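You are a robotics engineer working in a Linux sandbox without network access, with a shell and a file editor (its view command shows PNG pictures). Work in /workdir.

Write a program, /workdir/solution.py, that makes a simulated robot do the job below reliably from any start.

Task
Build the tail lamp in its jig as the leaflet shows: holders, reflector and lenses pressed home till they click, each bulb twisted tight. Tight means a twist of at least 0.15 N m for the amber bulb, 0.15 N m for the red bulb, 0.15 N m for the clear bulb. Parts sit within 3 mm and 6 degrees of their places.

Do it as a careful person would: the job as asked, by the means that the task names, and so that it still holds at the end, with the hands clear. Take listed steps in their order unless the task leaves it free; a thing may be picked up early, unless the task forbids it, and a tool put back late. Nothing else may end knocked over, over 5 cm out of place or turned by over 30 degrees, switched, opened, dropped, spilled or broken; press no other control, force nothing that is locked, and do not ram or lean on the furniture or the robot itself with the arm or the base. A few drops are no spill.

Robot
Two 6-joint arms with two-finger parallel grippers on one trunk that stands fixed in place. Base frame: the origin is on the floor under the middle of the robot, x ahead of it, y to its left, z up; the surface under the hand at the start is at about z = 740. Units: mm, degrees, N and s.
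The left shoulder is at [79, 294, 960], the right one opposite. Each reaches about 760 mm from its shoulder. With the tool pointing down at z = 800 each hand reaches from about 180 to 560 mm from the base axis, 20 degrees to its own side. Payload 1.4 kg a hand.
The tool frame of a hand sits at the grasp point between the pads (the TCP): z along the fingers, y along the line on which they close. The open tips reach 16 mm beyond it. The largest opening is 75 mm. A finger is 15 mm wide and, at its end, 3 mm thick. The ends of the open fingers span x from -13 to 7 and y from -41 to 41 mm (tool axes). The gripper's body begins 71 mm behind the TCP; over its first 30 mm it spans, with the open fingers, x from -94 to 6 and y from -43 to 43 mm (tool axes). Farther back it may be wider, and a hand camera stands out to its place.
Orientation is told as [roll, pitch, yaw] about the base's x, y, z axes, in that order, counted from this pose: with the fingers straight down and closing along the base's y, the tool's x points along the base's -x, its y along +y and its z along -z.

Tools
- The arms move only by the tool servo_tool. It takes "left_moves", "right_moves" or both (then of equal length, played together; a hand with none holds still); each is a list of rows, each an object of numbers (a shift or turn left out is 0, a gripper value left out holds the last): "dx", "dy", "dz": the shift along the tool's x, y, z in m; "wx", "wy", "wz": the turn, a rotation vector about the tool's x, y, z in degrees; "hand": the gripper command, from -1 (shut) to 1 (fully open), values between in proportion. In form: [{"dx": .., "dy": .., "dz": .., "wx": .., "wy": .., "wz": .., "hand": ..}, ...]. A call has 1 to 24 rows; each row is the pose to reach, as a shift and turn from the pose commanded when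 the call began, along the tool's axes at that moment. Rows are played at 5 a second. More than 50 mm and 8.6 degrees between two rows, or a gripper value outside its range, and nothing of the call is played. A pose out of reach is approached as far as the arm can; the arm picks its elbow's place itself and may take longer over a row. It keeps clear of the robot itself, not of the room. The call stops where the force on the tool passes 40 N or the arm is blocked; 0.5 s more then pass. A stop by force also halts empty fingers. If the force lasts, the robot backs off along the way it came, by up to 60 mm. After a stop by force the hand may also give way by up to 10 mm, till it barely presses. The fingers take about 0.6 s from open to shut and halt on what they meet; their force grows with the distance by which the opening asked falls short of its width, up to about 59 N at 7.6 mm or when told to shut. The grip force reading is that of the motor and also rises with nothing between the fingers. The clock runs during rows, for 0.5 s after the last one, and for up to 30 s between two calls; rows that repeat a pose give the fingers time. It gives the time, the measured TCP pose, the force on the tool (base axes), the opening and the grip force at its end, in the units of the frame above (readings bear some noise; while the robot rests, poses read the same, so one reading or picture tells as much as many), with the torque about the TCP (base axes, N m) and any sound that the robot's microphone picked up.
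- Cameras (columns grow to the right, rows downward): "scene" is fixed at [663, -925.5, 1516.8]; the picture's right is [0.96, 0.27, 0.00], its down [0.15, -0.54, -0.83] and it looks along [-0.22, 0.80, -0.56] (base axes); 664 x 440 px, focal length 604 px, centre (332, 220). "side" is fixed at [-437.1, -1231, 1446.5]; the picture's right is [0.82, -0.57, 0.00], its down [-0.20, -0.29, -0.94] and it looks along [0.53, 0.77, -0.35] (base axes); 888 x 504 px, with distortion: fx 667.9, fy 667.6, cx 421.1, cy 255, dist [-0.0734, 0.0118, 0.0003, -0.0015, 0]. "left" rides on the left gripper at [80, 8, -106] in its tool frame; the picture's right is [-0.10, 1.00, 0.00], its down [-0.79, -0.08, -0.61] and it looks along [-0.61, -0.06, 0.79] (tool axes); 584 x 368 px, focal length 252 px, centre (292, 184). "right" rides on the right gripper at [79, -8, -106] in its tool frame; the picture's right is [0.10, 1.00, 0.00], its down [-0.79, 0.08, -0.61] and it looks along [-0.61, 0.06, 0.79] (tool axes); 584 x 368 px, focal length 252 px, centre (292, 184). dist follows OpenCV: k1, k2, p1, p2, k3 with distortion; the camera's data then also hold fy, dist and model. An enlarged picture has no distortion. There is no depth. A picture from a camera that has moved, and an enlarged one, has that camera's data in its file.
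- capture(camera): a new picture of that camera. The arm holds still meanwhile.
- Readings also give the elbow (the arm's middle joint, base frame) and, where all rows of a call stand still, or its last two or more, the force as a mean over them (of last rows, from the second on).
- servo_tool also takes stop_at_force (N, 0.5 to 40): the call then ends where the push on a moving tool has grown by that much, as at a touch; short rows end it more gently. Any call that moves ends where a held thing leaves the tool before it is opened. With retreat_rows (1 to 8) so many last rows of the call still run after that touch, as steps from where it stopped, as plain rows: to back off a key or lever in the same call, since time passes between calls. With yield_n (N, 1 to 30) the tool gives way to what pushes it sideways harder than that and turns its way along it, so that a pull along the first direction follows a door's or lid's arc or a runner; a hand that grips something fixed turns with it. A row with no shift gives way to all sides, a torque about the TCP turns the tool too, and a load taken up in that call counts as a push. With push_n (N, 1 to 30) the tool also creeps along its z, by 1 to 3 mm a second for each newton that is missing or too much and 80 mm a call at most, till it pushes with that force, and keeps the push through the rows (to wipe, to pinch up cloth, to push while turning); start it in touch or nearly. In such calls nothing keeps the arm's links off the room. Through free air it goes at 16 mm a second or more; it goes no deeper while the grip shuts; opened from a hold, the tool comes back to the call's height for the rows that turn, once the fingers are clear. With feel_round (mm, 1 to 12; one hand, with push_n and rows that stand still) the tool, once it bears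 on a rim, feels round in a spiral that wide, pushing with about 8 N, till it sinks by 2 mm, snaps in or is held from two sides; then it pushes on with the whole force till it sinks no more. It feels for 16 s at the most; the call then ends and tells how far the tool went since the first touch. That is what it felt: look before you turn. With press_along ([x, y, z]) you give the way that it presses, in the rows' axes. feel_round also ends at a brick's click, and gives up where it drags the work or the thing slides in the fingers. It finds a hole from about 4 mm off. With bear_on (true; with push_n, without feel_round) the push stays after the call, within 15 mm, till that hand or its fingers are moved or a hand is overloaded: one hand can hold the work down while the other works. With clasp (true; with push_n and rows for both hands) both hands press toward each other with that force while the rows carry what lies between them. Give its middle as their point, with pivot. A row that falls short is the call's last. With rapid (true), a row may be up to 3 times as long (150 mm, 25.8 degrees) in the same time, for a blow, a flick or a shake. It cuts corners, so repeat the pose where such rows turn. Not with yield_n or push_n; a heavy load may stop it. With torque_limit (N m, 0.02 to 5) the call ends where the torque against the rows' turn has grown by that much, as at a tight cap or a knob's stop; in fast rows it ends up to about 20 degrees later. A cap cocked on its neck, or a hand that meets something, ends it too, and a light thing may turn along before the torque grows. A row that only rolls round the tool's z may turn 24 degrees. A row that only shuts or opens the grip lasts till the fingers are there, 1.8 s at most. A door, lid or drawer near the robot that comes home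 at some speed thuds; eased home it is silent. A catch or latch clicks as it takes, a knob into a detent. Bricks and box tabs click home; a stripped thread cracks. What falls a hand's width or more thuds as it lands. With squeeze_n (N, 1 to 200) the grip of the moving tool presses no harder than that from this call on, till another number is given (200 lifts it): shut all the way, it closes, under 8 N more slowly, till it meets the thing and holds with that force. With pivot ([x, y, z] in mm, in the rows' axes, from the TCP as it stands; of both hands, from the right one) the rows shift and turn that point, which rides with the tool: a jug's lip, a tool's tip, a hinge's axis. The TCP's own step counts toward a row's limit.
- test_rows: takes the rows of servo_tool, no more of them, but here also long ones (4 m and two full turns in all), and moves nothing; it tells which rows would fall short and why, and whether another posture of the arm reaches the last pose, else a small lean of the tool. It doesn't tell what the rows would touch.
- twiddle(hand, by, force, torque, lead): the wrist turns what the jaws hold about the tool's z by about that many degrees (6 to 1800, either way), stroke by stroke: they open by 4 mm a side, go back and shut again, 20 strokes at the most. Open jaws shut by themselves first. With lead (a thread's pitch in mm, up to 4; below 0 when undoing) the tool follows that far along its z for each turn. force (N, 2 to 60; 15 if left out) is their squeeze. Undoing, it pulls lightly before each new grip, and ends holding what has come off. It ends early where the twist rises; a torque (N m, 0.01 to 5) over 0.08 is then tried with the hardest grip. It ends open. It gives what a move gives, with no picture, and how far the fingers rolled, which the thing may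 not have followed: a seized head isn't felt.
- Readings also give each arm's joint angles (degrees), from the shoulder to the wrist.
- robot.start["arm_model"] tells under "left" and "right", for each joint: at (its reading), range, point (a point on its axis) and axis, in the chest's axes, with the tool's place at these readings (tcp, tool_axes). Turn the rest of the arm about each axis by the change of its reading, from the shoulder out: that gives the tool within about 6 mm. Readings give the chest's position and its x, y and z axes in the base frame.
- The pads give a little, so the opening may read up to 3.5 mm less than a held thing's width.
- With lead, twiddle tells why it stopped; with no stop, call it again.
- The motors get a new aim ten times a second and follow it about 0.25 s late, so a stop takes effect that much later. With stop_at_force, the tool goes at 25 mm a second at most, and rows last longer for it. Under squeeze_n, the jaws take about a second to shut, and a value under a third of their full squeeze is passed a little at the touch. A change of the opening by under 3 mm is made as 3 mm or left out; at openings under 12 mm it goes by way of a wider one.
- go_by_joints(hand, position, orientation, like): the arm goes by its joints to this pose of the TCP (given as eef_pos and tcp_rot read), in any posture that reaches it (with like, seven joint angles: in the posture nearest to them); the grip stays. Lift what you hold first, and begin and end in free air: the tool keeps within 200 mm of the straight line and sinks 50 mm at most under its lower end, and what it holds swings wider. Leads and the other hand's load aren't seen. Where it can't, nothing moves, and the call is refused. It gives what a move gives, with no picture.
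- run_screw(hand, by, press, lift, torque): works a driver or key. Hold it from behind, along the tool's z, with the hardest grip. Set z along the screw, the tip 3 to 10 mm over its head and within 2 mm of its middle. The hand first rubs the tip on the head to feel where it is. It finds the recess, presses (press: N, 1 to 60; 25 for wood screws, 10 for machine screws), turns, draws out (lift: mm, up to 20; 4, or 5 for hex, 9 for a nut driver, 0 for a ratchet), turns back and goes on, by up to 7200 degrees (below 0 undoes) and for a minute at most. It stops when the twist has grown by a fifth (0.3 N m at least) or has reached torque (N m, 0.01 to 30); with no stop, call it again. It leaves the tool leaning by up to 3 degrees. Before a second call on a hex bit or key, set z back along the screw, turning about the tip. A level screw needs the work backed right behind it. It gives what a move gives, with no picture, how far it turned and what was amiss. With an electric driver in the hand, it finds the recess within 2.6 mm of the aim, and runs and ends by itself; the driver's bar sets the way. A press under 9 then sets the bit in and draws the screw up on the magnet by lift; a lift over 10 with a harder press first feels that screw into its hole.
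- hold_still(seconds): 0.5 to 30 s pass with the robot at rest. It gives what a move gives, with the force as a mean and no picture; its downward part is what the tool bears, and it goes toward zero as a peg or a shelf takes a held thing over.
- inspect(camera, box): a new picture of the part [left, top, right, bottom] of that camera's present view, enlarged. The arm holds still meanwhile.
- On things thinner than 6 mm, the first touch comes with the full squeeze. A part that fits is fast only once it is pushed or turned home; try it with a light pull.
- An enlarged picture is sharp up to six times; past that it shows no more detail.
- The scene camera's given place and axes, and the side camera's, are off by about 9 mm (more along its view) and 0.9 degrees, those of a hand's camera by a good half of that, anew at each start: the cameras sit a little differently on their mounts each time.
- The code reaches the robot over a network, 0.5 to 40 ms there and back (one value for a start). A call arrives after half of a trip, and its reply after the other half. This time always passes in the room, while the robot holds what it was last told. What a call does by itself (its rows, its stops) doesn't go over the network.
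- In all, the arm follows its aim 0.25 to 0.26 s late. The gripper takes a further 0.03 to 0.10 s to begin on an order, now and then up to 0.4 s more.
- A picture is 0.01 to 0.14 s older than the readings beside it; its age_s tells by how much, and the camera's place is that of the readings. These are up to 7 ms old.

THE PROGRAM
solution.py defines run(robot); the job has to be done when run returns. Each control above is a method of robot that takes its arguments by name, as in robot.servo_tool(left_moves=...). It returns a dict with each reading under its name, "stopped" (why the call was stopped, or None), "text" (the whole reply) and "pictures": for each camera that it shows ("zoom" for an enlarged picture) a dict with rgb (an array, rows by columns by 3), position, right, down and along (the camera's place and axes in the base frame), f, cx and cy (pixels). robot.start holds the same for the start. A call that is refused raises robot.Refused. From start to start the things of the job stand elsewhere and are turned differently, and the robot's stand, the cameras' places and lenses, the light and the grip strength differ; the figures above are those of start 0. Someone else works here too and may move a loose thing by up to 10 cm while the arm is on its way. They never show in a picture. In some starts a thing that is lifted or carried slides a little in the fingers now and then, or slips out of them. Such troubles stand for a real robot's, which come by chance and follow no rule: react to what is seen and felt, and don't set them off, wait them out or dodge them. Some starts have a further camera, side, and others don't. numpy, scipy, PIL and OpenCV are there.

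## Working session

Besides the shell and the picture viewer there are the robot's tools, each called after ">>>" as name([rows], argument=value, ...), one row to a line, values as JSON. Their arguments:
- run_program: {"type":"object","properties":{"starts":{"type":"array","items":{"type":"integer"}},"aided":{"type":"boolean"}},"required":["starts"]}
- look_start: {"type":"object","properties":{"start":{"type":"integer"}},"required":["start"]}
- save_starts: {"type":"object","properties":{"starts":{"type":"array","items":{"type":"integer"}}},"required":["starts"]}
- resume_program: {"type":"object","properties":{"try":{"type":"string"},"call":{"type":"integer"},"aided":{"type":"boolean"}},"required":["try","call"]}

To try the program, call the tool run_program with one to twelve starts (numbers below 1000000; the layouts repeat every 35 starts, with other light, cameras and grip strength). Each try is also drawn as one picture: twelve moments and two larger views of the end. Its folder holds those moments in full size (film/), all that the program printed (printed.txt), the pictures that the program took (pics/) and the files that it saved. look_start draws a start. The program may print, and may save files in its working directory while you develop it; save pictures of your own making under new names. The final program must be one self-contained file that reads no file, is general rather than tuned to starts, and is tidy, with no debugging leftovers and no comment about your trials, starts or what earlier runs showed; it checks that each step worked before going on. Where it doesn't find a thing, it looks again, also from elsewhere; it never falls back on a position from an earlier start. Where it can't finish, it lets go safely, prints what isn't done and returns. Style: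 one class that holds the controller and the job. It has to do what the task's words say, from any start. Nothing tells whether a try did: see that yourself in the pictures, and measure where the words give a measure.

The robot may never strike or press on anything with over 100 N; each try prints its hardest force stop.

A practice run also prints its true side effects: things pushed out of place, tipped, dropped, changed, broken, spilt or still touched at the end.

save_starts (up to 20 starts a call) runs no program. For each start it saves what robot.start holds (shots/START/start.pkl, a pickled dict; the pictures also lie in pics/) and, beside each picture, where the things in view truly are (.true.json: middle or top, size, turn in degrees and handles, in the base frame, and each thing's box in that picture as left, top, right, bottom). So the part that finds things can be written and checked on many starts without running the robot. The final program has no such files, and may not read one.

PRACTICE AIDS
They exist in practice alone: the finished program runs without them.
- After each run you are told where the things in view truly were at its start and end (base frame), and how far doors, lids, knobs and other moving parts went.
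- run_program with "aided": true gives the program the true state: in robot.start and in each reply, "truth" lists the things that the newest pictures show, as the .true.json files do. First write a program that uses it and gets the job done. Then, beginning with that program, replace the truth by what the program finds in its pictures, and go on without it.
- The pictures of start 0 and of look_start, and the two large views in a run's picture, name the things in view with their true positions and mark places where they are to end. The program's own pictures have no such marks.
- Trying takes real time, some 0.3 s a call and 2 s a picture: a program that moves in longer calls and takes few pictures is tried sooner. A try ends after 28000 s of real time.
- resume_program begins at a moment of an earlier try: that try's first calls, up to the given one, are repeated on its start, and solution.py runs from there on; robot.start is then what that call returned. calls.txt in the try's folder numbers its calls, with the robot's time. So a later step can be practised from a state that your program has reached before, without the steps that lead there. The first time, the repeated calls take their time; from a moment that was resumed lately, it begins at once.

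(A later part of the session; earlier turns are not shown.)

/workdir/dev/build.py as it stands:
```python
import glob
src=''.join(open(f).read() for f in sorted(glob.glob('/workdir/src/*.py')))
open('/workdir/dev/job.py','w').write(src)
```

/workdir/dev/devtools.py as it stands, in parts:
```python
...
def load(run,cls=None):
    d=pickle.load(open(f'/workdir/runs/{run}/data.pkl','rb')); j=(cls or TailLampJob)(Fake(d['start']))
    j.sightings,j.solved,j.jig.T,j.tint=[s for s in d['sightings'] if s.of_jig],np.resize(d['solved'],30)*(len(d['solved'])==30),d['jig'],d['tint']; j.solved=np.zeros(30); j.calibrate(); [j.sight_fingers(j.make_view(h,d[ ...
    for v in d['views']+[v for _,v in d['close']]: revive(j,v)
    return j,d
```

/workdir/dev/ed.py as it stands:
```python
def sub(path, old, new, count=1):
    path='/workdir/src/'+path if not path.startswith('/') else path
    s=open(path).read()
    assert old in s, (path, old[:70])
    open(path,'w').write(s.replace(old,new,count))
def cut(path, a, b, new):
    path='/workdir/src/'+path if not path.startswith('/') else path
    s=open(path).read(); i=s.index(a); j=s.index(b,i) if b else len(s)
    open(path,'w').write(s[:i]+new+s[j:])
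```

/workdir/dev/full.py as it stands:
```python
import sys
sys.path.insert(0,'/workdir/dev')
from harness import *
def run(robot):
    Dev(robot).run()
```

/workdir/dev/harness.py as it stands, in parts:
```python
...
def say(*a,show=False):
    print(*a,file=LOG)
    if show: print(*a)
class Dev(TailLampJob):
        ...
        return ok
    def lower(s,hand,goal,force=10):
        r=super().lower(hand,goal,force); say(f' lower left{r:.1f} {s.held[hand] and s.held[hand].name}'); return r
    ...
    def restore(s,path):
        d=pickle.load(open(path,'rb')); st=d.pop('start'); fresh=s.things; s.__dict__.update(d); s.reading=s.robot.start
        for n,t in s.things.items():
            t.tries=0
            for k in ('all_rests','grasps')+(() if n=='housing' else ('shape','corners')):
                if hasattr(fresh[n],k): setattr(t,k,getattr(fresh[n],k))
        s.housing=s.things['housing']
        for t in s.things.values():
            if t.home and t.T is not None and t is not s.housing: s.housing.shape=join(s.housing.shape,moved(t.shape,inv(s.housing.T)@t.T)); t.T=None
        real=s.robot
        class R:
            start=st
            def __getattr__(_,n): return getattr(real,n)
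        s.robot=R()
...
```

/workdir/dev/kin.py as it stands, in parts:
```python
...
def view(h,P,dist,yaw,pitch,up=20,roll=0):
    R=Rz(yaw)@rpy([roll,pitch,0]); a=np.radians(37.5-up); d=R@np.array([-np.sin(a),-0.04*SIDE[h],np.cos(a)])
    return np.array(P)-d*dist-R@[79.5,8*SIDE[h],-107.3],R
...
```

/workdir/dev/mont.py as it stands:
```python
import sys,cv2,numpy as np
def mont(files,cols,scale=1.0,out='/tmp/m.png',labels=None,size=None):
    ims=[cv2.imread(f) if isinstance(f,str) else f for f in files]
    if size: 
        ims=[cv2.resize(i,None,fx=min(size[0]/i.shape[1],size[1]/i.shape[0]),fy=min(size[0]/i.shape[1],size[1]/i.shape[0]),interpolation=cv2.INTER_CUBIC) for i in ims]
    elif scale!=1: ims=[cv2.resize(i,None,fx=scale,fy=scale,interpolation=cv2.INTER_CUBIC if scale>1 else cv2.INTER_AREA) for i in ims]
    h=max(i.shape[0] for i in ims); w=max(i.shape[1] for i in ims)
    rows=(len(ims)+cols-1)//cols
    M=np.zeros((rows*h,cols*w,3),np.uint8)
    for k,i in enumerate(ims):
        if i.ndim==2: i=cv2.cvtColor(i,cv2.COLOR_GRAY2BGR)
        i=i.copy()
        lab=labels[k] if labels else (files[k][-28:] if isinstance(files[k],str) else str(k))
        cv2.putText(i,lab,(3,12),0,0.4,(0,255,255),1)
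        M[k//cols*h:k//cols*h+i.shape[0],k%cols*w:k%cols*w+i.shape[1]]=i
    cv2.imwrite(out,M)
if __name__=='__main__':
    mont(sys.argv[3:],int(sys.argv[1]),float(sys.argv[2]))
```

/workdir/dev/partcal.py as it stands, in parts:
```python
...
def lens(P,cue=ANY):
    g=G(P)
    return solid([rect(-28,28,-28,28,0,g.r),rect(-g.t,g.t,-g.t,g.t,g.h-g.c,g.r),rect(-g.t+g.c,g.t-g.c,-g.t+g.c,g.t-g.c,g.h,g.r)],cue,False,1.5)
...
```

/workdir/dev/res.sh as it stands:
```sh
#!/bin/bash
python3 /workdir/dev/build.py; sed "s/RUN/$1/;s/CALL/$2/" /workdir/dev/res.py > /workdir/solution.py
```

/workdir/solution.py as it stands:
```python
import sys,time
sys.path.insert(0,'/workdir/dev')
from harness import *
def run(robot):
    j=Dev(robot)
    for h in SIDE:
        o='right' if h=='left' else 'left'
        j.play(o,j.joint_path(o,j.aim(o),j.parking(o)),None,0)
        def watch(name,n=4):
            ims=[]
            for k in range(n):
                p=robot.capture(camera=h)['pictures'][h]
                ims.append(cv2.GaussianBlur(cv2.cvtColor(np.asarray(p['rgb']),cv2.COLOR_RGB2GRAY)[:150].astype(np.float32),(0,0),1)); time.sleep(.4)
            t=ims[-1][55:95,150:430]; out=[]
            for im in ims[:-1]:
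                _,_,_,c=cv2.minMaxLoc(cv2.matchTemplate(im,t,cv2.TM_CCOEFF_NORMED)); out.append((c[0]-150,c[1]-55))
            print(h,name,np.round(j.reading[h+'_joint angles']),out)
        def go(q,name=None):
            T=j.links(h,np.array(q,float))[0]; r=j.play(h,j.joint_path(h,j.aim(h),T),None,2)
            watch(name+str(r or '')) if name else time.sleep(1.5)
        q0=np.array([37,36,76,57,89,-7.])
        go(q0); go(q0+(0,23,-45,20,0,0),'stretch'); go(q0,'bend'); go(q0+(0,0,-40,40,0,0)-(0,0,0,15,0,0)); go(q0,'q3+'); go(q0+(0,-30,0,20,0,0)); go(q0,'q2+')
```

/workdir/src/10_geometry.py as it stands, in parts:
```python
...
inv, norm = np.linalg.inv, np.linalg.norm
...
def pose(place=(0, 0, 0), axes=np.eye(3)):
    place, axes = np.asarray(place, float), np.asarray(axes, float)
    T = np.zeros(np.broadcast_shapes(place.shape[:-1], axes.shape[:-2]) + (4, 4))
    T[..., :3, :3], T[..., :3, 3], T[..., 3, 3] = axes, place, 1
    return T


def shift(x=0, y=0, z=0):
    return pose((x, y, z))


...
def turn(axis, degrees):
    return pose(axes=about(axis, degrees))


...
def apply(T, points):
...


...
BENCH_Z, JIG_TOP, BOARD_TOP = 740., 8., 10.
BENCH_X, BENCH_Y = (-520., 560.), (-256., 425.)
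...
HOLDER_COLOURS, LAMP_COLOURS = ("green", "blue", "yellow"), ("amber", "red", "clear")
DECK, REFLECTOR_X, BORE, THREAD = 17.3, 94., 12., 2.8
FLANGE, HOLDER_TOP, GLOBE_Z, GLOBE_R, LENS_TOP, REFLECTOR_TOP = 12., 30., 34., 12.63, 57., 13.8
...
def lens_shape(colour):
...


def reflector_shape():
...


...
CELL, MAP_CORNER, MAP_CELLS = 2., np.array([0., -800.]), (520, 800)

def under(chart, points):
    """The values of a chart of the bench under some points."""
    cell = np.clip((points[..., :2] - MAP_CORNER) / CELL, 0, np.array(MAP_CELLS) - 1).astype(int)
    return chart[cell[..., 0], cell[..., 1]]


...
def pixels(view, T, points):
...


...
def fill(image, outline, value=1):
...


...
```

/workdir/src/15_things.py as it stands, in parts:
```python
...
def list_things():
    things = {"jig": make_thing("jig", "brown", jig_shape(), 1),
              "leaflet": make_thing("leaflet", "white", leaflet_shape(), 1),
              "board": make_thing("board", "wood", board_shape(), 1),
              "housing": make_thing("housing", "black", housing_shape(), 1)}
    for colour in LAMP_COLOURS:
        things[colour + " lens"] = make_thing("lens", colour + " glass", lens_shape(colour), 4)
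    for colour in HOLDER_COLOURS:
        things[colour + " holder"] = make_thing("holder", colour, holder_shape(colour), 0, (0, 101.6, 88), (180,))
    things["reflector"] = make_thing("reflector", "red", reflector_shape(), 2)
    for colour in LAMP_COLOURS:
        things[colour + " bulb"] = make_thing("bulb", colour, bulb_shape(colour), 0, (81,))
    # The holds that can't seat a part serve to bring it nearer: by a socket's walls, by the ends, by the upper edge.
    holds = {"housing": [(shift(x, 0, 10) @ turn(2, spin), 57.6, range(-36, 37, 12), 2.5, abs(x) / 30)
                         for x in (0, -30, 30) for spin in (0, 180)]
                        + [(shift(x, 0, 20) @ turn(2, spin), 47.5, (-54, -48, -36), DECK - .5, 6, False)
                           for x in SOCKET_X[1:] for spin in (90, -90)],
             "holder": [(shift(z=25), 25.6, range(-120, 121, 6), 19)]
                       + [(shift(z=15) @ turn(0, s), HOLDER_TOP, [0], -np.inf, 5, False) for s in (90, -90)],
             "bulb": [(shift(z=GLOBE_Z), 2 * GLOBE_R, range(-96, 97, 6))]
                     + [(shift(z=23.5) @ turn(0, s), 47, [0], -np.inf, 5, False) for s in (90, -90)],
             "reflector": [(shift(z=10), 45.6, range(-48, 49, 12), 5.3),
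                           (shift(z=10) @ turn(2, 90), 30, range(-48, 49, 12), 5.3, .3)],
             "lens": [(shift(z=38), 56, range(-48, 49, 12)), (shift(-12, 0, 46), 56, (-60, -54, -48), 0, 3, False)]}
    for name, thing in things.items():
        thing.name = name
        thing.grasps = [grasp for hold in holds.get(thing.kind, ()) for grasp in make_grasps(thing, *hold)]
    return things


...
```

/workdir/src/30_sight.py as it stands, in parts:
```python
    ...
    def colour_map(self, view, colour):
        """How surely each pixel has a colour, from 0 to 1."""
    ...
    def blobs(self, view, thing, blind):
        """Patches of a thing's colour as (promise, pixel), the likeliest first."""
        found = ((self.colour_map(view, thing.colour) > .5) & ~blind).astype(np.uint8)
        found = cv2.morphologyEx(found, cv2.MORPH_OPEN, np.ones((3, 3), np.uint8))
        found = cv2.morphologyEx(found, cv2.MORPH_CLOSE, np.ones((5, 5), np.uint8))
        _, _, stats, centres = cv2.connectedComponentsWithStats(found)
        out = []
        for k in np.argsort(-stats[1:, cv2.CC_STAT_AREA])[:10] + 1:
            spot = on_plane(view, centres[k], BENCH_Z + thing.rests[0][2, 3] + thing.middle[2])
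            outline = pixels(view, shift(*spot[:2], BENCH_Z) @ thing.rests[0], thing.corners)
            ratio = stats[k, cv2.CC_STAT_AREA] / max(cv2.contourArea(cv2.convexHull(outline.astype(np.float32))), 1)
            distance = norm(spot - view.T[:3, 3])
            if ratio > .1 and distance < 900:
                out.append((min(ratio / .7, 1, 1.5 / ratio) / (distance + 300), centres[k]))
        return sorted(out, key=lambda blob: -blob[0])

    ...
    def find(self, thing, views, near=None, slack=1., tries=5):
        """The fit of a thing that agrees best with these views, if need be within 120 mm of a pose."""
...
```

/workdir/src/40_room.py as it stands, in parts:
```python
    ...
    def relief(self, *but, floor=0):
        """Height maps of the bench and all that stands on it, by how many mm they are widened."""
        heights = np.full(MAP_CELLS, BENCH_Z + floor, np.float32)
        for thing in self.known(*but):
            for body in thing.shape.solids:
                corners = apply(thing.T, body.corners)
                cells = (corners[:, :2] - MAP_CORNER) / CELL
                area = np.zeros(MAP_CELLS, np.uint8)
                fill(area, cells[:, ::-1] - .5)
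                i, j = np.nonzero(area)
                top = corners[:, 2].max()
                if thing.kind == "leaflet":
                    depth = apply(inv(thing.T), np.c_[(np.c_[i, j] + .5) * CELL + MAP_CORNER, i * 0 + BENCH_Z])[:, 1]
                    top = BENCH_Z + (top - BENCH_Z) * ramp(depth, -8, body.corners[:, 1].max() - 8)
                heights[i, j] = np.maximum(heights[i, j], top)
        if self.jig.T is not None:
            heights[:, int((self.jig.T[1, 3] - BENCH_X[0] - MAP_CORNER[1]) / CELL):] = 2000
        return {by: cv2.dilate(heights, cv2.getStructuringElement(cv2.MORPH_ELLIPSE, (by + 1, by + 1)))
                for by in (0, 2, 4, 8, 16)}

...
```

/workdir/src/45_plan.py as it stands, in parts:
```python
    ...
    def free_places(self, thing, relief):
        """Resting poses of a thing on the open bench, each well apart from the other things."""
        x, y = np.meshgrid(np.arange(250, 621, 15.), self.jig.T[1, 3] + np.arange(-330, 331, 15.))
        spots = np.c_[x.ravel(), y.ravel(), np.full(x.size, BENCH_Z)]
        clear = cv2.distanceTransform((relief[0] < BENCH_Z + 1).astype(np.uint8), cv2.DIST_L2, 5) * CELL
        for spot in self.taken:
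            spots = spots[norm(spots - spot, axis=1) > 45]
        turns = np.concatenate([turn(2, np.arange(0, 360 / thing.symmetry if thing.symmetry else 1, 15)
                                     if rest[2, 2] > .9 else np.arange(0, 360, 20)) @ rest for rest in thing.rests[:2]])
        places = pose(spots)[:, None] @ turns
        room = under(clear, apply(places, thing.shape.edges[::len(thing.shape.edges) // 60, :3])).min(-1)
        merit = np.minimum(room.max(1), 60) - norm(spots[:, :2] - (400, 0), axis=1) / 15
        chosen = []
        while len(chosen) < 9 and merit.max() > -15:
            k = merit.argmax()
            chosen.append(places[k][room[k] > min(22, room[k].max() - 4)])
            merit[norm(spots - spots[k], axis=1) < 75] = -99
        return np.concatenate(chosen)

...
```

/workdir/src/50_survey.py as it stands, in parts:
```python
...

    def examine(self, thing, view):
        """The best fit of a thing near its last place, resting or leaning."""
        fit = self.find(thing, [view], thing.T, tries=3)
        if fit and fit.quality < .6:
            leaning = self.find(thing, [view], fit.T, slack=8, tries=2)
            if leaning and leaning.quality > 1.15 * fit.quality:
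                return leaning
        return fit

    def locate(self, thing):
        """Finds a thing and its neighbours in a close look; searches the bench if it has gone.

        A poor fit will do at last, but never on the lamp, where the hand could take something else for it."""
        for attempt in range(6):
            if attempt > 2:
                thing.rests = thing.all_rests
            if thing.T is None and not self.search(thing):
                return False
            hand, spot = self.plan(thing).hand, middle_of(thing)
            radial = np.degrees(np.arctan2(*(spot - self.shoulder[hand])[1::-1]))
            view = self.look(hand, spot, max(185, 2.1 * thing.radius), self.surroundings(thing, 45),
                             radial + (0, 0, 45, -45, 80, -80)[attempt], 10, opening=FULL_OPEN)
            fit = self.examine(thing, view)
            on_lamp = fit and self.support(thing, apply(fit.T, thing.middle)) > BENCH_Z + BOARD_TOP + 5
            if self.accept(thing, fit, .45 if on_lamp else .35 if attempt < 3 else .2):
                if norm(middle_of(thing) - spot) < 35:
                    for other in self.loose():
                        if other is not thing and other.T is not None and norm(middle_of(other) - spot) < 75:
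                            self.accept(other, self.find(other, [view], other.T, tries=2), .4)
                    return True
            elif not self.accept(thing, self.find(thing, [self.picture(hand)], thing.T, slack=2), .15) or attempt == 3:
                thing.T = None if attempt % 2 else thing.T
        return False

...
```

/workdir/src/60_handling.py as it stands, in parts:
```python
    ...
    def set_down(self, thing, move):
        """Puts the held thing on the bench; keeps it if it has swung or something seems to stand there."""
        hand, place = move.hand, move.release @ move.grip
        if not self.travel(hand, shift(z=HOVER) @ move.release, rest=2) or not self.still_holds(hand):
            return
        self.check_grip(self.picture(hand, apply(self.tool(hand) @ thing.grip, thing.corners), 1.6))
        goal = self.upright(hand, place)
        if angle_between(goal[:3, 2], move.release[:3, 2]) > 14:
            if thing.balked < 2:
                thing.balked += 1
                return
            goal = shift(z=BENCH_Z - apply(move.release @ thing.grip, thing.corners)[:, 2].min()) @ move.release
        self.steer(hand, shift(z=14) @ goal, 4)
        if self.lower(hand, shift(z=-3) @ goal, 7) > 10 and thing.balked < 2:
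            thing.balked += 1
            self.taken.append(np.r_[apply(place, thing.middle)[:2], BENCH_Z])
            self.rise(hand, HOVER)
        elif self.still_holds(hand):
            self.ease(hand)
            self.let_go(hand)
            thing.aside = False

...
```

```bash
cd /workdir/dev; python3 - <<'EOF'
from ed import *
s=open('/workdir/src/10_geometry.py').read()
s+='''

def ring_strength(view, T):
    """How clearly a picture shows the rings on the top of a lens at T; about .5 where they are, under .2 elsewhere."""
    x, y = np.meshgrid(*2 * [np.arange(-28, 28.1, .5)])
    u = pixels(view, T, np.stack([x, y, np.full_like(x, LENS_TOP - 1)], -1)).astype(np.float32)
    top = cv2.remap(np.log(view.smooth + 8).mean(2), u, None, cv2.INTER_LINEAR, borderMode=cv2.BORDER_REPLICATE)
    ripple = cv2.GaussianBlur(top, (0, 0), 1) - cv2.GaussianBlur(top, (0, 0), 2.5)
    ripple /= np.sqrt(cv2.GaussianBlur(ripple ** 2, (0, 0), 4)) + .001
    radius = np.hypot(x, y)[10:-10, 10:-10]
    disc = (radius > 3) & (radius < 23)
    waves = [(disc * wave(2 * np.pi * radius / RING_PITCH)).astype(np.float32) for wave in (np.cos, np.sin)]
    return np.hypot(*(cv2.matchTemplate(ripple, wave, cv2.TM_CCORR) for wave in waves)).max() / disc.sum()
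'''
open('/workdir/src/10_geometry.py','w').write(s)
sub('10_geometry.py','DECK, REFLECTOR_X, BORE, THREAD = 17.3, 94., 12., 2.8','DECK, REFLECTOR_X, BORE, THREAD, RING_PITCH = 17.3, 94., 12., 2.8, 4.')
sub('15_things.py','lens_shape(colour), 4)','lens_shape(colour), 4, falls=(90, 180))')
sub('15_things.py','reflector_shape(), 2)','reflector_shape(), 2, falls=(90, 180))')
cut('15_things.py','''             "reflector": [(shift(z=10), 45.6''','    for name, thing in things.items','''             "reflector": [(shift(z=10), 45.6, range(-48, 49, 12), 5.3),
                           (shift(z=10) @ turn(2, 90), 30, range(-48, 49, 12), 5.3, .3),
                           (shift(z=5), 45.6, overturning, -np.inf, 1, False)],
             "lens": [(shift(z=38), 56, range(-48, 49, 12)), (shift(-12, 0, 46), 56, (-60, -54, -48), 0, 3, False),
                      (shift(z=26), 56, overturning, -np.inf, 1, False)]}
''')
sub('15_things.py','''    # The holds that can't seat a part serve to bring it nearer: by a socket's walls, by the ends, by the upper edge.
''','''    # The holds that can't seat a part serve to bring it nearer (by a socket's walls, by the ends, by the upper
    # edge) or to turn it right way up after a fall.
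    overturning = (-180, -132, -120, -90, 90, 120, 132)
''')
sub('30_sight.py','''        found = ((self.colour_map(view, thing.colour) > .5) & ~blind).astype(np.uint8)
''','''        colours = [thing.colour] + ["black"] * (thing.kind == "reflector" and thing.rests is thing.all_rests)
        found = ((np.max([self.colour_map(view, colour) for colour in colours], 0) > .5) & ~blind).astype(np.uint8)
''')
cut('50_survey.py','    def examine(','    def locate','''    def examine(self, thing, view):
        """The best fit of a thing near its last place, resting or leaning."""
        fit = self.find(thing, [view], thing.T, tries=3)
        if fit and fit.quality < .6:
            leaning = self.find(thing, [view], fit.T, slack=8, tries=2)
            if leaning and leaning.quality > 1.15 * fit.quality:
                fit = leaning
        return self.which_way_up(thing, view, fit) if fit and thing.kind == "lens" else fit

    def which_way_up(self, lens, view, fit):
        """A lens is all but a cube: only its rings tell its top.  Without them, the fit of one that fell is poor."""
        middle = shift(*lens.middle)
        lies = fit.T @ middle @ pose(axes=Rotation.create_group("O").as_matrix()) @ inv(middle)
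        lies = [T for T in lies if any(rest[2, :3] @ T[2, :3] > .7 for rest in lens.all_rests)]
        strength, T = max(((ring_strength(view, T), T) for T in lies), key=lambda entry: entry[0])
        if strength > .3 and T[:3, 2] @ fit.T[:3, 2] < .5:
            lens.rests = lens.all_rests
            return self.find(lens, [view], T, slack=3, tries=0)
        if strength <= .3 and lens.rests is lens.all_rests:
            fit.quality = min(fit.quality, .3)
        return fit

''')
EOF
python3 build.py; cd ..; awk '/= pick amber lens/{f=1} f' runs/031_start7/log.txt | head -75 | cut -c1-200
```

```text
= pick amber lens -> True #587 t609
  #589 t614 l24  at[496.9  92.9 879.2] F[-0.7 -0.2 -0.2] M-0.03 w55.5 g26 
 refit amber lens q0.28 found0.46 col0.61 n179 d[-0.4  0.1 -0.2] rot[0.  2.5 0.1] #590 true[496.0, 84.0, 851.0] tilt3 mine[496.   86.2 865.2]
 refit jig q0.37 found0.82 col0.46 n653 d[ 1.3  2.8 -0.7] rot[ 0.1 -0.   0. ] #590 
 lineup amber lens est[-3.3 -2.2 72. ] tilt3 err[ 0.6  0.8 14.8] ttilt3 #590
  #591 t616 l2 stop12 at[500.3  96.5 878.4] F[-1.2 -0.3 -0.6] M0.01 w55.5 g27 
  #592 t619 l6 stop12 at[499.5  95.2 821.8] F[-2.1  2.   6.2] M0.05 w55.5 g26 
  #593 t620 l2 stop12 at[499.9  94.6 821.1] F[-0.4  2.8 12.5] M-0.04 w55.5 g26 
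  #594 t620 l1  at[500.4  95.2 825.3] F[ 0.  -0.8 -0.4] M0.0 w55.5 g27 
 refit amber lens q0.28 found0.54 col0.52 n174 d[-0.3  0.5  1.4] rot[ 0.1 -0.3  0.2] #595 true[500.0, 87.0, 797.0] tilt1 mine[500.   88.4 813.3]
 refit jig q0.27 found0.76 col0.36 n421 d[ 0.9  0.3 -0.1] rot[ 0.3 -0.3 -0.1] #595 
 lineup amber lens est[ 0.6  2.1 19.8] tilt3 err[-0.5  1.1 16.6] ttilt1 #595
  #596 t622 l3  at[501.4  96.1 879.3] F[-0.4  0.2  0.1] M-0.04 w55.5 g26 
  #597 t623 l2 stop12 at[498.6  93.2 880.3] F[-2.6  0.3 -0.4] M0.03 w55.5 g26 
  #598 t626 l6 stop12 at[499.5  92.6 823.1] F[-1.2  1.9  5.6] M-0.02 w55.5 g26 
  #599 t627 l2 stop12 at[500.   92.2 821.6] F[-2.9  3.9  9.4] M-0.01 w55.5 g26 
  #600 t628 l2 stop12 at[499.7  92.1 820.8] F[-2.3  5.9 15.5] M0.01 w55.2 g26 
  #601 t629 l1  at[500.   92.  825.1] F[-0.9  0.6 -2.2] M0.01 w55.5 g26 
 refit amber lens q0.25 found0.49 col0.52 n170 d[-0.4  0.5  2.2] rot[0.  0.4 0. ] #602 true[500.0, 85.0, 797.0] tilt3 mine[499.4  86.  813.5]
 refit jig q0.27 found0.76 col0.36 n434 d[ 0.2  0.4 -1. ] rot[ 0.2 -0.1 -0.2] #602 
 lineup amber lens est[ 0.7 -0.5 20.8] tilt1 err[ 0.6  0.5 17.6] ttilt3 #602
  #603 t630 l3  at[501.5  92.2 872.1] F[ 0.  -0.3 -0.8] M0.02 w55.5 g27 
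  #604 t631 l2 stop12 at[499.5  94.3 873.7] F[ 2.3 -0.2 -0.9] M0.01 w55.5 g27 
  #605 t632 l2 stop12 at[499.1  92.3 875.9] F[ 3.6 -0.6 -0.6] M-0.01 w55.5 g26 
  #606 t635 l6 stop12 at[499.2  91.  821.7] F[-0.3  3.  10.3] M0.0 w55.5 g26 
  #607 t636 l2 stop12 at[499.6  91.6 820.3] F[-1.4  5.8 17. ] M0.01 w55.5 g26 
  #608 t637 l1  at[500.   91.1 824.2] F[-0.3  1.1  1.9] M0.02 w55.5 g27 
 refit amber lens q0.27 found0.50 col0.55 n176 d[-0.4  0.5  0.7] rot[-0.1  1.5  0.1] #609 true[500.0, 84.0, 796.0] tilt2 mine[499.4  84.8 811.2]
 refit jig q0.26 found0.72 col0.36 n413 d[ 0.3  0.1 -1.2] rot[ 0.3 -0.2 -0.2] #609 
 lineup amber lens est[ 0.7 -1.3 18.8] tilt1 err[ 0.6 -0.3 16.6] ttilt2 #609
  #610 t639 l3  at[502.8  91.8 874.2] F[-0.1  0.5 -0.9] M0.0 w55.5 g27 
  #611 t640 l2 stop12 at[498.6  94.5 874.9] F[ 3.3 -1.4 -0.3] M0.03 w55.5 g26 
  #612 t640 l2 stop12 at[498.6  93.8 876.1] F[ 1.1 -0.1  0.1] M0.0 w55.5 g26 
  #613 t644 l6 stop12 at[498.8  92.5 822.4] F[-0.8  3.   6.8] M0.03 w55.5 g26 
  #614 t645 l2 stop12 at[499.1  92.3 821.1] F[-2.4  4.1 11.5] M0.06 w55.2 g27 
  #615 t645 l1  at[500.4  91.9 825. ] F[ 0.   0.5 -1.1] M-0.02 w55.5 g26 
  #616 t646 l3  at[503.3  91.1 895.5] F[ 0.1 -0.6 -1.2] M0.03 w55.5 g26 
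= insert amber lens -> False #616 t646
= install amber lens -> False #616 t646
 plan amber lens left lean-36 cost8.5 final=False skew0 to[355.    6.2 783.6]
  #618 t650 l10  at[354.8   5.7 839.8] F[-1.8  0.4 -0.3] M-0.02 w55.2 g26 
 refit amber lens q0.27 found0.39 col0.69 n176 d[-0.5  0.5  2.1] rot[-0.3  1.6 -0.4] #619 true[354.0, 2.0, 811.0] tilt4 mine[354.3   0.1 828.1]
  #620 t652 l5 stop12 at[356.9   4.  795.5] F[-1.4  1.2  3.8] M-0.03 w55.2 g26 
  #621 t653 l5 stop7 at[358.6  -1.9 795.9] F[ 0.6 -0.5 -0.2] M-0.02 w55.2 g26 stopped in row 3 (left hand): FORCE
  #622 t655 l6 stop7 at[358.8  -1.9 795.7] F[-0.2  0.7  3.2] M0.01 w55.2 g26 stopped in row 3 (left hand): FORCE
 lower left19.0 amber lens
  #623 t656 l3  at[360.9  -2.8 853.6] F[ 0.  -0.4 -1.1] M-0.04 w55.2 g26 
= set_down amber lens -> None #623 t656
 plan amber lens left lean-36 cost8.5 final=False skew0 to[355.  -53.8 783.6]
  #625 t658 l4  at[353.3 -51.8 840.1] F[-1.   0.6 -1. ] M0.0 w55.2 g26 
 refit amber lens q0.26 found0.38 col0.68 n177 d[-0.5  0.8  1.8] rot[-0.3  2.  -0.1] #626 true[351.0, -56.0, 811.0] tilt5 mine[352.6 -57.5 827.8]
  #627 t660 l5 stop12 at[356.6 -56.6 796.8] F[-1.2  1.7  2.2] M0.01 w55.2 g26 
  #628 t662 l5 stop7 at[358.6 -64.2 796.2] F[-1.3  1.2  2.5] M-0.02 w55.2 g26 stopped in row 4 (left hand): FORCE
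  #629 t663 l6 stop7 at[358.5 -64.5 796.1] F[0.3 0.4 3.1] M0.03 w55.2 g26 stopped in row 3 (left hand): FORCE
 lower left19.1 amber lens
  #630 t664 l3  at[360.  -65.6 856. ] F[ 0.1 -0.6 -0.6] M-0.02 w55.2 g27 
= set_down amber lens -> None #630 t664
 plan amber lens left lean-36 cost8.5 final=False skew0 to[340.   51.2 783.6]
  #632 t666 l6  at[357.6 -52.9 854.1] F[ 1.8 -1.3 -0.1] M0.04 w25.4 g0 stopped in row 1 (left hand): the held thing left the tool; the commanded pose is now the measured one
= set_down amber lens -> None #632 t666
  #634 t668 l11  at[454.3  32.8 873.2] F[-2.7  1.2 -1. ] M-0.05 w75.0 g0 
 refit jig q0.32 found0.95 col0.34 n490 d[ 0.7  1.6 -0.8] rot[-0.1 -0.   0.3] #635 
 refit housing q0.65 found0.79 col0.82 n1899 d[ 0.7 -0.6  0.9] rot[ 0.8 -0.2 -0.1] #635 true[500.0, -1.0, 760.0] tilt0 mine[499.7   1.3 759.7]
= sight_seated housing -> [ 0.6  0.8  0.9  0.8 -0.2 -0.1] #635 t668
= check_housing  -> True #635 t668
= left_standing amber lens -> False #635 t668
 plan amber lens left lean-12 cost0.7 final=True skew0 to[495.6  85.9 810.8]
  #637 t671 l6  at[351.1 -54.7 863.4] F[-0.6  1.4 -0.5] M-0.02 w75.0 g0 
 accept amber lens True q0.63 at[ 302.3 -134.   761.6] tilt2 err[-1.7 -5.  -6.4] ttilt90 #638
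 plan amber lens left lean0 cost2.3 final=True skew0 to[498.7  84.4 811.3]
  #640 t674 l7  at[ 289.6 -110.8  840.1] F[ 1.6 -1.4 -1.3] M0.01 w75.0 g0 
 accept amber lens True q0.60 at[ 305.5 -138.8  763. ] tilt1 err[ 1.5 -9.8 -5. ] ttilt90 #641
= locate amber lens -> True #641 t674
 plan amber lens left lean-24 cost2.6 final=True skew0 to[498.7  90.5 810. ]
  #643 t676 l7  at[ 303.8 -135.   839.6] F[-0.2  0.9  0.7] M-0.05 w75.0 g0 
```

```bash
cd /workdir/dev; python3 - <<'EOF'
from ed import *
sub('60_handling.py','''7) > 10 and thing.balked < 2:''','''7) > 10 and not thing.balked:''')
sub('/workdir/dev/harness.py','''            t.tries=0
''','''            t.tries=0
            if t.rests is t.all_rests: t.rests=fresh[n].all_rests
''')
sub('/workdir/dev/harness.py','''    def lower(s,''','''    def which_way_up(s,lens,view,fit):
        f=super().which_way_up(lens,view,fit); say(f' wayup q{fit.quality:.2f} z{fit.T[:3,2]} ->',f and f'q{f.quality:.2f} z{f.T[:3,2]} rings{ring_strength(view,f.T):.2f}'); return f
    def lower(s,''')
EOF
cd ..; dev/res.sh 031_start8 550; cat solution.py
```

```text
import sys
sys.path.insert(0,'/workdir/dev')
from harness import *
def run(robot):
    j=resumed(robot,'/workdir/runs/031_start8/st/550.pkl'); Dev.survey=lambda s:True; j.run()
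```

>>> resume_program(try="031_start8", call=550, aided=true)

```text
start 8: the program ran to its end; ended at 775 s after 148 calls; force stops 0; side effects: none; picture: runs/037_start8/film.png
truly, at the start (base frame, mm): tail lamp housing middle [308.0, -39.0, 752.0], turned -86.0 degrees; green bulb holder middle [428.0, -106.0, 755.0], turned -32.0 degrees; blue bulb holder middle [545.0, -14.0, 763.0], turned 93.0 degrees; yellow bulb holder middle [440.0, -464.0, 755.0], turned 12.0 degrees; amber bulb middle [583.0, -216.0, 751.0], turned 113.0 degrees; red bulb middle [430.0, -286.0, 761.0], turned -10.0 degrees; clear bulb middle [455.0, -234.0, 751.0], turned -81.0 degrees; red reflector middle [313.0, -244.0, 747.0], turned 22.0 degrees; amber lens middle [459.0, 341.0, 768.0], turned -79.0 degrees; red lens middle [387.0, 138.0, 768.0], turned 150.0 degrees; clear lens middle [616.0, 319.0, 768.0], turned -140.0 degrees; orange lead middle [327.0, -605.0, 743.0]; white lead middle [415.0, -605.0, 743.0]; bulb board middle [449.0, -325.0, 751.0], turned -90.0 degrees; orange plug middle [306.0, -703.0, 747.0], turned -180.0 degrees; orange plug middle [348.0, -703.0, 747.0], turned 180.0 degrees
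truly, at the end (base frame, mm): tail lamp housing middle [499.0, -49.0, 760.0], turned -90.0 degrees; green bulb holder middle [500.0, 37.0, 769.0], turned 160.0 degrees; blue bulb holder middle [500.0, -25.0, 769.0], turned -140.0 degrees; yellow bulb holder middle [499.0, -87.0, 769.0], turned 27.0 degrees; amber bulb middle [500.0, 36.0, 792.0], turned 63.0 degrees; red bulb middle [500.0, -25.0, 792.0], turned 66.0 degrees; clear bulb middle [500.0, -87.0, 792.0], turned 84.0 degrees; red reflector middle [499.0, -143.0, 773.0], turned -90.0 degrees; amber lens middle [500.0, 37.0, 795.0], turned -90.0 degrees; red lens middle [499.0, -25.0, 795.0], turned -180.0 degrees; clear lens middle [499.0, -87.0, 795.0], turned 180.0 degrees; bulb board middle [449.0, -325.0, 751.0], turned -90.0 degrees; orange lead middle [327.0, -605.0, 743.0]; white lead middle [415.0, -605.0, 743.0]; green lead middle [503.0, -605.0, 743.0]
The tail lamp is built.
```

```bash
cd /workdir; grep "^=\|accept\|wayup\| plan\|lineup\|SLID\|heard" runs/037_start8/log.txt | cut -c1-170 | head -50; cat runs/037_start8/printed.txt | tail -5
```

```text
= left_standing amber lens -> False #550 t587
 plan amber lens left lean12 cost2.7 final=True skew0 to[497.8  35.9 811.4]
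 wayup q0.30 z[ 0.7  0.7 -0. ] -> q0.30 z[ 0.7  0.7 -0. ] rings0.15
 accept amber lens False q0.30 at[446.7 347.4 764.3] tilt91 err[-4.3  2.4 -3.7] ttilt90 #553
 accept amber lens True q0.90 at[446.7 347.3 763.6] tilt92 err[-4.3  2.3 -4.4] ttilt90 #554
 plan amber lens left lean-90 cost15.8 final=False skew0 to[505.7 186.2 776. ]
 wayup q0.93 z[ 0.7  0.7 -0. ] -> q0.93 z[ 0.7  0.7 -0. ] rings0.50
 accept amber lens True q0.93 at[449.3 348.9 763.1] tilt90 err[-1.7  3.9 -4.9] ttilt90 #557
= locate amber lens -> True #557 t593
 plan amber lens left lean-120 cost18.9 final=False skew0 to[ 278.6 -102.2  774.2]
= pick amber lens -> True #564 t603
 SLID amber lens [-4.7  0.9 -7.7 -0.  -3.1 -0.4] #569
= set_down amber lens -> None #573 t616
 plan amber lens right lean-48 cost10.4 final=True skew0 to[490.9  35.7 807.5]
 wayup q0.30 z[ 0.2 -1.   0. ] -> q0.30 z[ 0.2 -1.   0. ] rings0.05
 accept amber lens False q0.30 at[ 278.2 -108.8  770. ] tilt89 err[-3.8 -1.8  2. ] ttilt90 #578
 accept amber lens True q0.96 at[ 278.1 -107.6  770. ] tilt93 err[-3.9 -0.6  2. ] ttilt90 #579
 plan amber lens right lean-48 cost9.6 final=True skew0 to[490.9  35.7 807.5]
 wayup q0.30 z[ 0.2 -1.  -0. ] -> q0.30 z[ 0.2 -1.  -0. ] rings0.06
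 accept amber lens False q0.30 at[ 276.8 -106.2  770.8] tilt92 err[-5.2  0.8  2.8] ttilt90 #582
 accept amber lens True q0.96 at[ 276.8 -105.8  770.6] tilt93 err[-5.2  1.2  2.6] ttilt90 #583
 plan amber lens right lean-48 cost9.6 final=True skew0 to[490.9  35.7 807.5]
 wayup q0.30 z[ 0.2 -1.   0. ] -> q0.30 z[ 0.2 -1.   0. ] rings0.06
 accept amber lens False q0.30 at[ 279.  -107.3  770.3] tilt90 err[-3.  -0.3  2.3] ttilt90 #586
 accept amber lens True q0.95 at[ 278.9 -107.3  770.1] tilt90 err[-3.1 -0.3  2.1] ttilt90 #587
 plan amber lens right lean-48 cost9.6 final=True skew0 to[490.9  35.7 807.5]
 wayup q0.30 z[ 0.2 -1.  -0. ] -> q0.30 z[ 0.2 -1.  -0. ] rings0.06
 accept amber lens True q0.30 at[ 278.5 -107.   770. ] tilt91 err[-3.5 -0.   2. ] ttilt90 #590
= locate amber lens -> True #590 t632
 plan amber lens right lean-48 cost9.6 final=True skew0 to[490.9  35.7 807.5]
= pick amber lens -> True #597 t643
 lineup amber lens est[ 3.8  0.4 75.5] tilt3 err[-2.3 -0.6 -0.7] ttilt2 #601
 lineup amber lens est[ 1.5  0.8 14. ] tilt1 err[-1.6 -1.2 -1.2] ttilt0 #604
  #609 t660 r2  at[484.1  33.6 801.4] F[-4.7  0.1 20.3] M-0.08 w55.1 g53 heard: snap
= insert amber lens -> True #612 t664
= sight_seated housing -> [0.6 0.9 0.6 0.5 0.  0.1] #615 t666
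= check_housing  -> True #615 t666
= install amber lens -> True #615 t666
= left_standing red lens -> False #615 t666
 plan red lens right lean-24 cost2.6 final=True skew0 to[498.1 -30.9 810. ]
 wayup q0.98 z[ 0. -0.  1.] -> q0.98 z[ 0. -0.  1.] rings0.56
 accept red lens True q0.98 at[387.  139.6 769.9] tilt2 err[-0.   1.6  1.9] ttilt0 #618
= locate red lens -> True #618 t669
 plan red lens right lean-24 cost2.6 final=True skew0 to[498.1 -30.9 810. ]
= pick red lens -> True #625 t678
 lineup red lens est[ 0.7 -4.9 67.9] tilt1 err[ 1.7 -1.9 -1.3] ttilt3 #628
 lineup red lens est[-0.4  4.5 13.2] tilt1 err[ 1.6 -1.5 -1. ] ttilt1 #631
  #636 t692 r2  at[497.  -32.5 809.1] F[-1.2 -0.1 19.8] M0.02 w55.1 g52 heard: snap
= insert red lens -> True #639 t695
= sight_seated housing -> [-0.6  0.   0.5  0.7 -0.  -0. ] #642 t698
The tail lamp is built.
```

```bash
cd /workdir; ls runs/037_start8/pics/*.png | head -24 | xargs -n1 basename | tr '\n' ' '; python3 dev/mont.py 4 0.8 $(ls runs/037_start8/pics/*zoom.png | head -12)
```

```text
599_zoom.png 602_zoom.png 603_left.png 606_zoom.png 609_zoom.png 616_zoom.png 619_zoom.png 628_zoom.png 629_right.png 632_zoom.png 633_right.png 636_zoom.png 637_right.png 640_zoom.png 643_zoom.png 652_right.png 655_right.png 666_zoom.png 669_zoom.png 672_zoom.png 680_right.png 683_right.png 694_zoom.png 699_zoom.png 
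```

View /tmp/m.png

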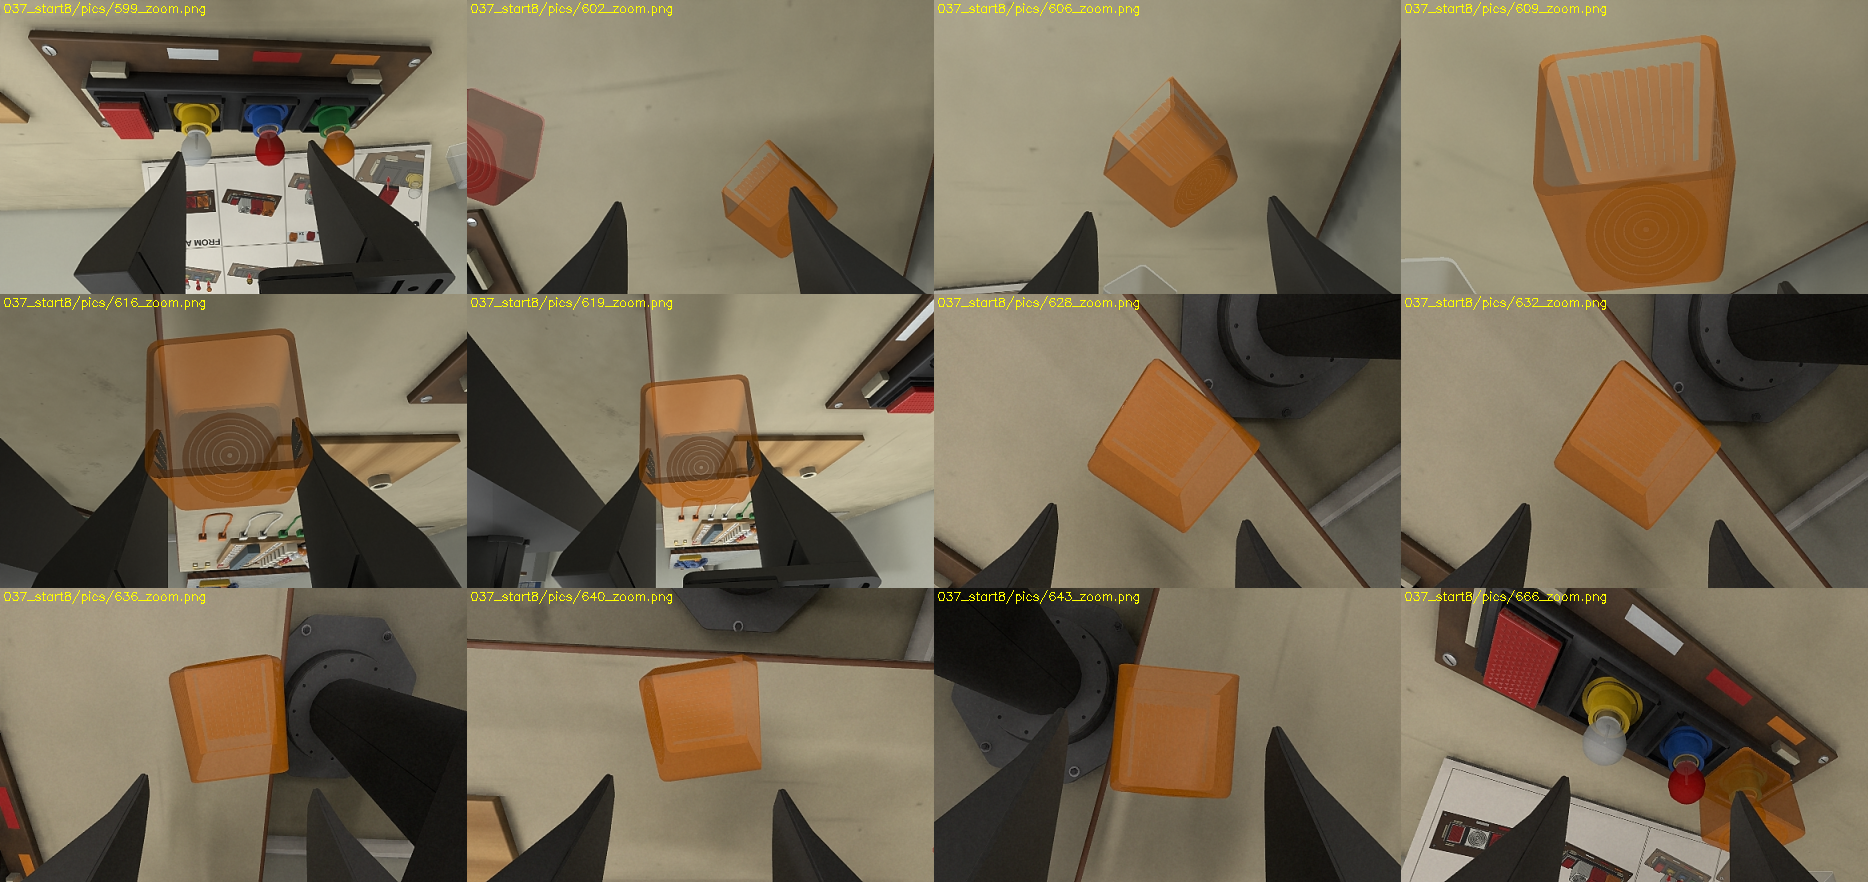

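```bash
cd /workdir; python3 - <<'EOF'
import pickle,numpy as np
np.set_printoptions(precision=0,suppress=True,linewidth=170)
d=pickle.load(open('dev/jigs.pkl','rb'))
print(type(d))
for k,T in (d.items() if isinstance(d,dict) else enumerate(d)):
    T=np.array(T); print(k,T[:2,3],round(np.degrees(np.arctan2(T[1,0],T[0,0]))),end=' | ')
EOF
sed -n 1,60p dev/evalplan.py
```

```text
<class 'dict'>
0 [461.  98.] -90 | 1 [492.  90.] -90 | 2 [437.  -6.] -90 | 3 [554. -58.] -90 | 12 [438.  23.] -90 | 16 [554. 160.] -90 | 13 [557. 100.] -90 | 24 [556. 151.] -90 | 28 [545.  14.] -90 | 4 [479. -37.] -90 | 5 [447.  38.] -90 | 6 [489.   9.] -90 | 7 [507.  -3.] -90 | 8 [503. -53.] -90 | 9 [457.  40.] -90 | 10 [399. -55.] -90 | 11 [439.  17.] -90 | 14 [491.  55.] -90 | 15 [431.  95.] -90 | 17 [495. -19.] -90 | 18 [441. 145.] -90 | 19 [466.  43.] -90 | 20 [448.  41.] -90 | 21 [503. 107.] -90 | 22 [424.  82.] -90 | 23 [562. -18.] -90 | 25 [483. -42.] -90 | 26 [450. 146.] -90 | 27 [456.  46.] -90 | 29 [511. 151.] -90 | 30 [422. 145.] -90 | 31 [489. -45.] -90 | 32 [541.  -1.] -90 | 33 [447.  71.] -90 | 34 [449.  51.] -90 | from devtools import *
def truth_of(s):
    th={}
    for c in ['scene','left','right','side']:
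        try: t=json.load(open(f'/workdir/shots/{s}/pics/000_{c}.true.json'))
        except: continue
        for o in t['things']: th[o['name']]=o
    return th
JIG=pickle.load(open('/workdir/dev/jigs.pkl','rb')) if glob.glob('/workdir/dev/jigs.pkl') else {}
def setup(s,rng):
    st=start_of(s); j=TailLampJob(Fake(st)); th=truth_of(s)
    if s not in JIG:
        vs=[j.make_view(h,st['pictures'][h],75.) for h in SIDE]
        for v in vs: j.balance(v)
        f=j.find(j.jig,vs,slack=6,tries=3); JIG[s]=shift(*f.T[:2,3],748)@turn(2,-90); pickle.dump(JIG,open('/workdir/dev/jigs.pkl','wb'))
    j.jig.T=JIG[s]
    for n,t in j.things.items():
        o=th.get(NAMES.get(n,n))
        if not o: continue
        c=np.array(o['centre'])
        if n=='leaflet': t.T=shift(*c[:2],740)@turn(2,o['yaw'])@shift(0,-94)
        elif n=='board': t.T=shift(*c[:2],740)@turn(2,o['yaw'])
        else:
            tilt=o['tilt'] if o['tilt']!=90 else 101.6
            t.T=shift(*c)@turn(2,rng.uniform(0,360) if tilt>30 else o['yaw'])@turn(1,tilt)@shift(*-t.middle)
            if tilt>30: t.T=shift(z=j.support(t,c)-apply(t.T,t.corners)[:,2].min())@t.T
    return j
if __name__=='__main__':
  for s in map(int,sys.argv[1:]):
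    j=setup(s,np.random.default_rng(s)); out=[]; t0=time.time()
    def do(t,aside):
        for k in range(4):
            t.aside=aside; m=j.plan(t); tl=angle_between((t.T@inv(m.grip))[:3,2],(0,0,-1))
            out.append(f"{t.name[0]}{t.kind[:2].upper()}{'' if m.final else '>'}:{m.hand[0]}{m.grasp.lean}/{tl:.0f}{'s' if m.skew else ''}={m.cost:.0f}")
            t.T=m.release@m.grip
            if m.final: t.home=True; t.T=j.seat(t); return
            if aside: return
    for t in j.loose():
        if t.T is not None and t.kind!='housing' and j.support(t,middle_of(t))==748: do(t,True)
    for kind in ('housing','holder','bulb','reflector','lens'):
        for t in j.things.values():
            if t.kind==kind and t.T is not None: do(t,False)
    print(s,round(time.time()-t0),' '.join(out),flush=True)
```

```bash
cd /workdir/dev; python3 - <<'EOF'
from ed import *
sub('45_plan.py','''        clear = cv2.distanceTransform((relief[0] < BENCH_Z + 1).astype(np.uint8), cv2.DIST_L2, 5) * CELL
''','''        bench = chart(apply(self.jig.T, [(x, y, 0) for x in BENCH_X for y in BENCH_Y]))
        clear = cv2.distanceTransform(bench * (relief[0] < BENCH_Z + 1), cv2.DIST_L2, 5) * CELL
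''')
sub('45_plan.py','np.arange(250, 621, 15.)','np.arange(max(250, self.jig.T[1 - 1, 3] + BENCH_Y[0] + 45), 621, 15.)'.replace('1 - 1','0'))
sub('45_plan.py','''        x, y = np.meshgrid(np.arange(max(250, self.jig.T[0, 3] + BENCH_Y[0] + 45), 621, 15.), self.jig.T[1, 3] + np.arange(-330, 331, 15.))
''','''        nearest = max(250, self.jig.T[0, 3] + BENCH_Y[0] + 45)
        x, y = np.meshgrid(np.arange(nearest, 621, 15.), self.jig.T[1, 3] + np.arange(-330, 331, 15.))
''')
sub('40_room.py','''                cells = (corners[:, :2] - MAP_CORNER) / CELL
                area = np.zeros(MAP_CELLS, np.uint8)
                fill(area, cells[:, ::-1] - .5)
                i, j = np.nonzero(area)
''','''                i, j = np.nonzero(chart(corners))
''')
sub('10_geometry.py','''def under(chart, points):
    """The values of a chart of the bench under some points."""
    cell = np.clip((points[..., :2] - MAP_CORNER) / CELL, 0, np.array(MAP_CELLS) - 1).astype(int)
    return chart[cell[..., 0], cell[..., 1]]
''','''def chart(points):
    """A map of the bench on which the hull of some points is marked."""
    area = np.zeros(MAP_CELLS, np.uint8)
    fill(area, ((points[:, :2] - MAP_CORNER) / CELL)[:, ::-1] - .5)
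    return area


def under(values, points):
    """The values of a map of the bench under some points."""
    cell = np.clip((points[..., :2] - MAP_CORNER) / CELL, 0, np.array(MAP_CELLS) - 1).astype(int)
    return values[cell[..., 0], cell[..., 1]]
''')
EOF
python3 build.py; cd ..; cp dev/full.py solution.py; cd dev; OMP_NUM_THREADS=1 timeout 500 python3 evalplan.py 3 13 16 23 24 28 32
```

```text
3 5 hHO>:l0/0=7 hHO:r12/12=2 gHO:r-30/30=2 bHO:r-24/24=1 yHO:r-18/18=1 aBU>:r-96/21=38 aBU:r-54/27=4 rBU>:r84/15=32 rBU:r-54/27=4 cBU>:r78/3=12 cBU:r-54/27=4 rRE:r12/12=1 aLE:l24/24=4 rLE>:l-54/54=21 rLE:r24/24=4 cLE>:l0/0=7 cLE:r12/12=2
13 4 gHO>:l-12/12=5 yHO>:r-30/30=8 hHO:l12/12=1 gHO:l6/6=0 bHO:r-42/42=5 yHO:l-24/24=1 aBU:r-60/21=4 rBU:r-60/21=5 cBU>:r-66/15s=23 cBU:r-54/27=4 rRE:r24/24=4 aLE:l-12/12=1 rLE>:l-54/54=21 rLE:l12/12=3 cLE:l-36/36=7
16 5 bHO>:l12/12=6 hHO:l-12/12=0 gHO:r6/6=99 bHO:l6/6=0 yHO:l12/12=0 aBU>:r78/3=9 aBU:l-54/27=4 rBU>:r78/3=9 rBU:l-54/27=4 cBU>:l84/15=27 cBU:l-54/27=4 rRE>:r0/0=11 rRE:l12/12=5 aLE:l-24/24=3 rLE:l0/0=2 cLE:l12/12=3
23 3 hHO:r-36/36=6 gHO:r-42/42=4 bHO:r-30/30=2 yHO:r-24/24=1 aBU>:r42/39s=22 aBU:r-54/27=4 rBU:r-54/27=4 cBU>:r-96/15=10 cBU:r-54/27=4 rRE:r-36/36=6 aLE:l-24/24=3 rLE:l-48/48=12 cLE>:l-12/12=9 cLE:r24/24=3
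24 5 hHO:l12/12=0 gHO:l6/6=0 bHO>:l102/0=35 bHO:l-60/42=30 yHO:l12/12=1 aBU>:r54/27=11 aBU:l-54/27=4 rBU>:r36/45=14 rBU:r-54/27=4 cBU:l36/45=9 rRE:l-24/24=8 aLE:l-36/36=6 rLE:l0/0=2 cLE:l12/12=3
28 4 bHO>:l-18/18=7 hHO>:l-48/48=25 hHO:l-36/36=3 gHO:r-42/42=4 bHO:l-24/24=1 yHO:r-24/24=1 aBU>:r-84/3=9 aBU:r-54/27=4 rBU:r-60/21=5 cBU:r-54/27=4 rRE:r-24/24=7 aLE:l-24/24=3 rLE:l-48/48=12 cLE>:l0/0=9 cLE:r24/24=4
32 4 hHO:l-36/36=3 gHO:l12/12=0 bHO>:l-102/0=37 bHO:l-60/42=30 yHO:r-24/24=1 aBU>:r78/3=9 aBU:r-54/27=4 rBU:r-54/27=4 cBU:r-54/27=4 rRE:r-36/36=6 aLE:l-36/36=6 rLE>:r-48/48=24 rLE:l-36/36=6 cLE>:l0/0=7 cLE:r12/12=2
```

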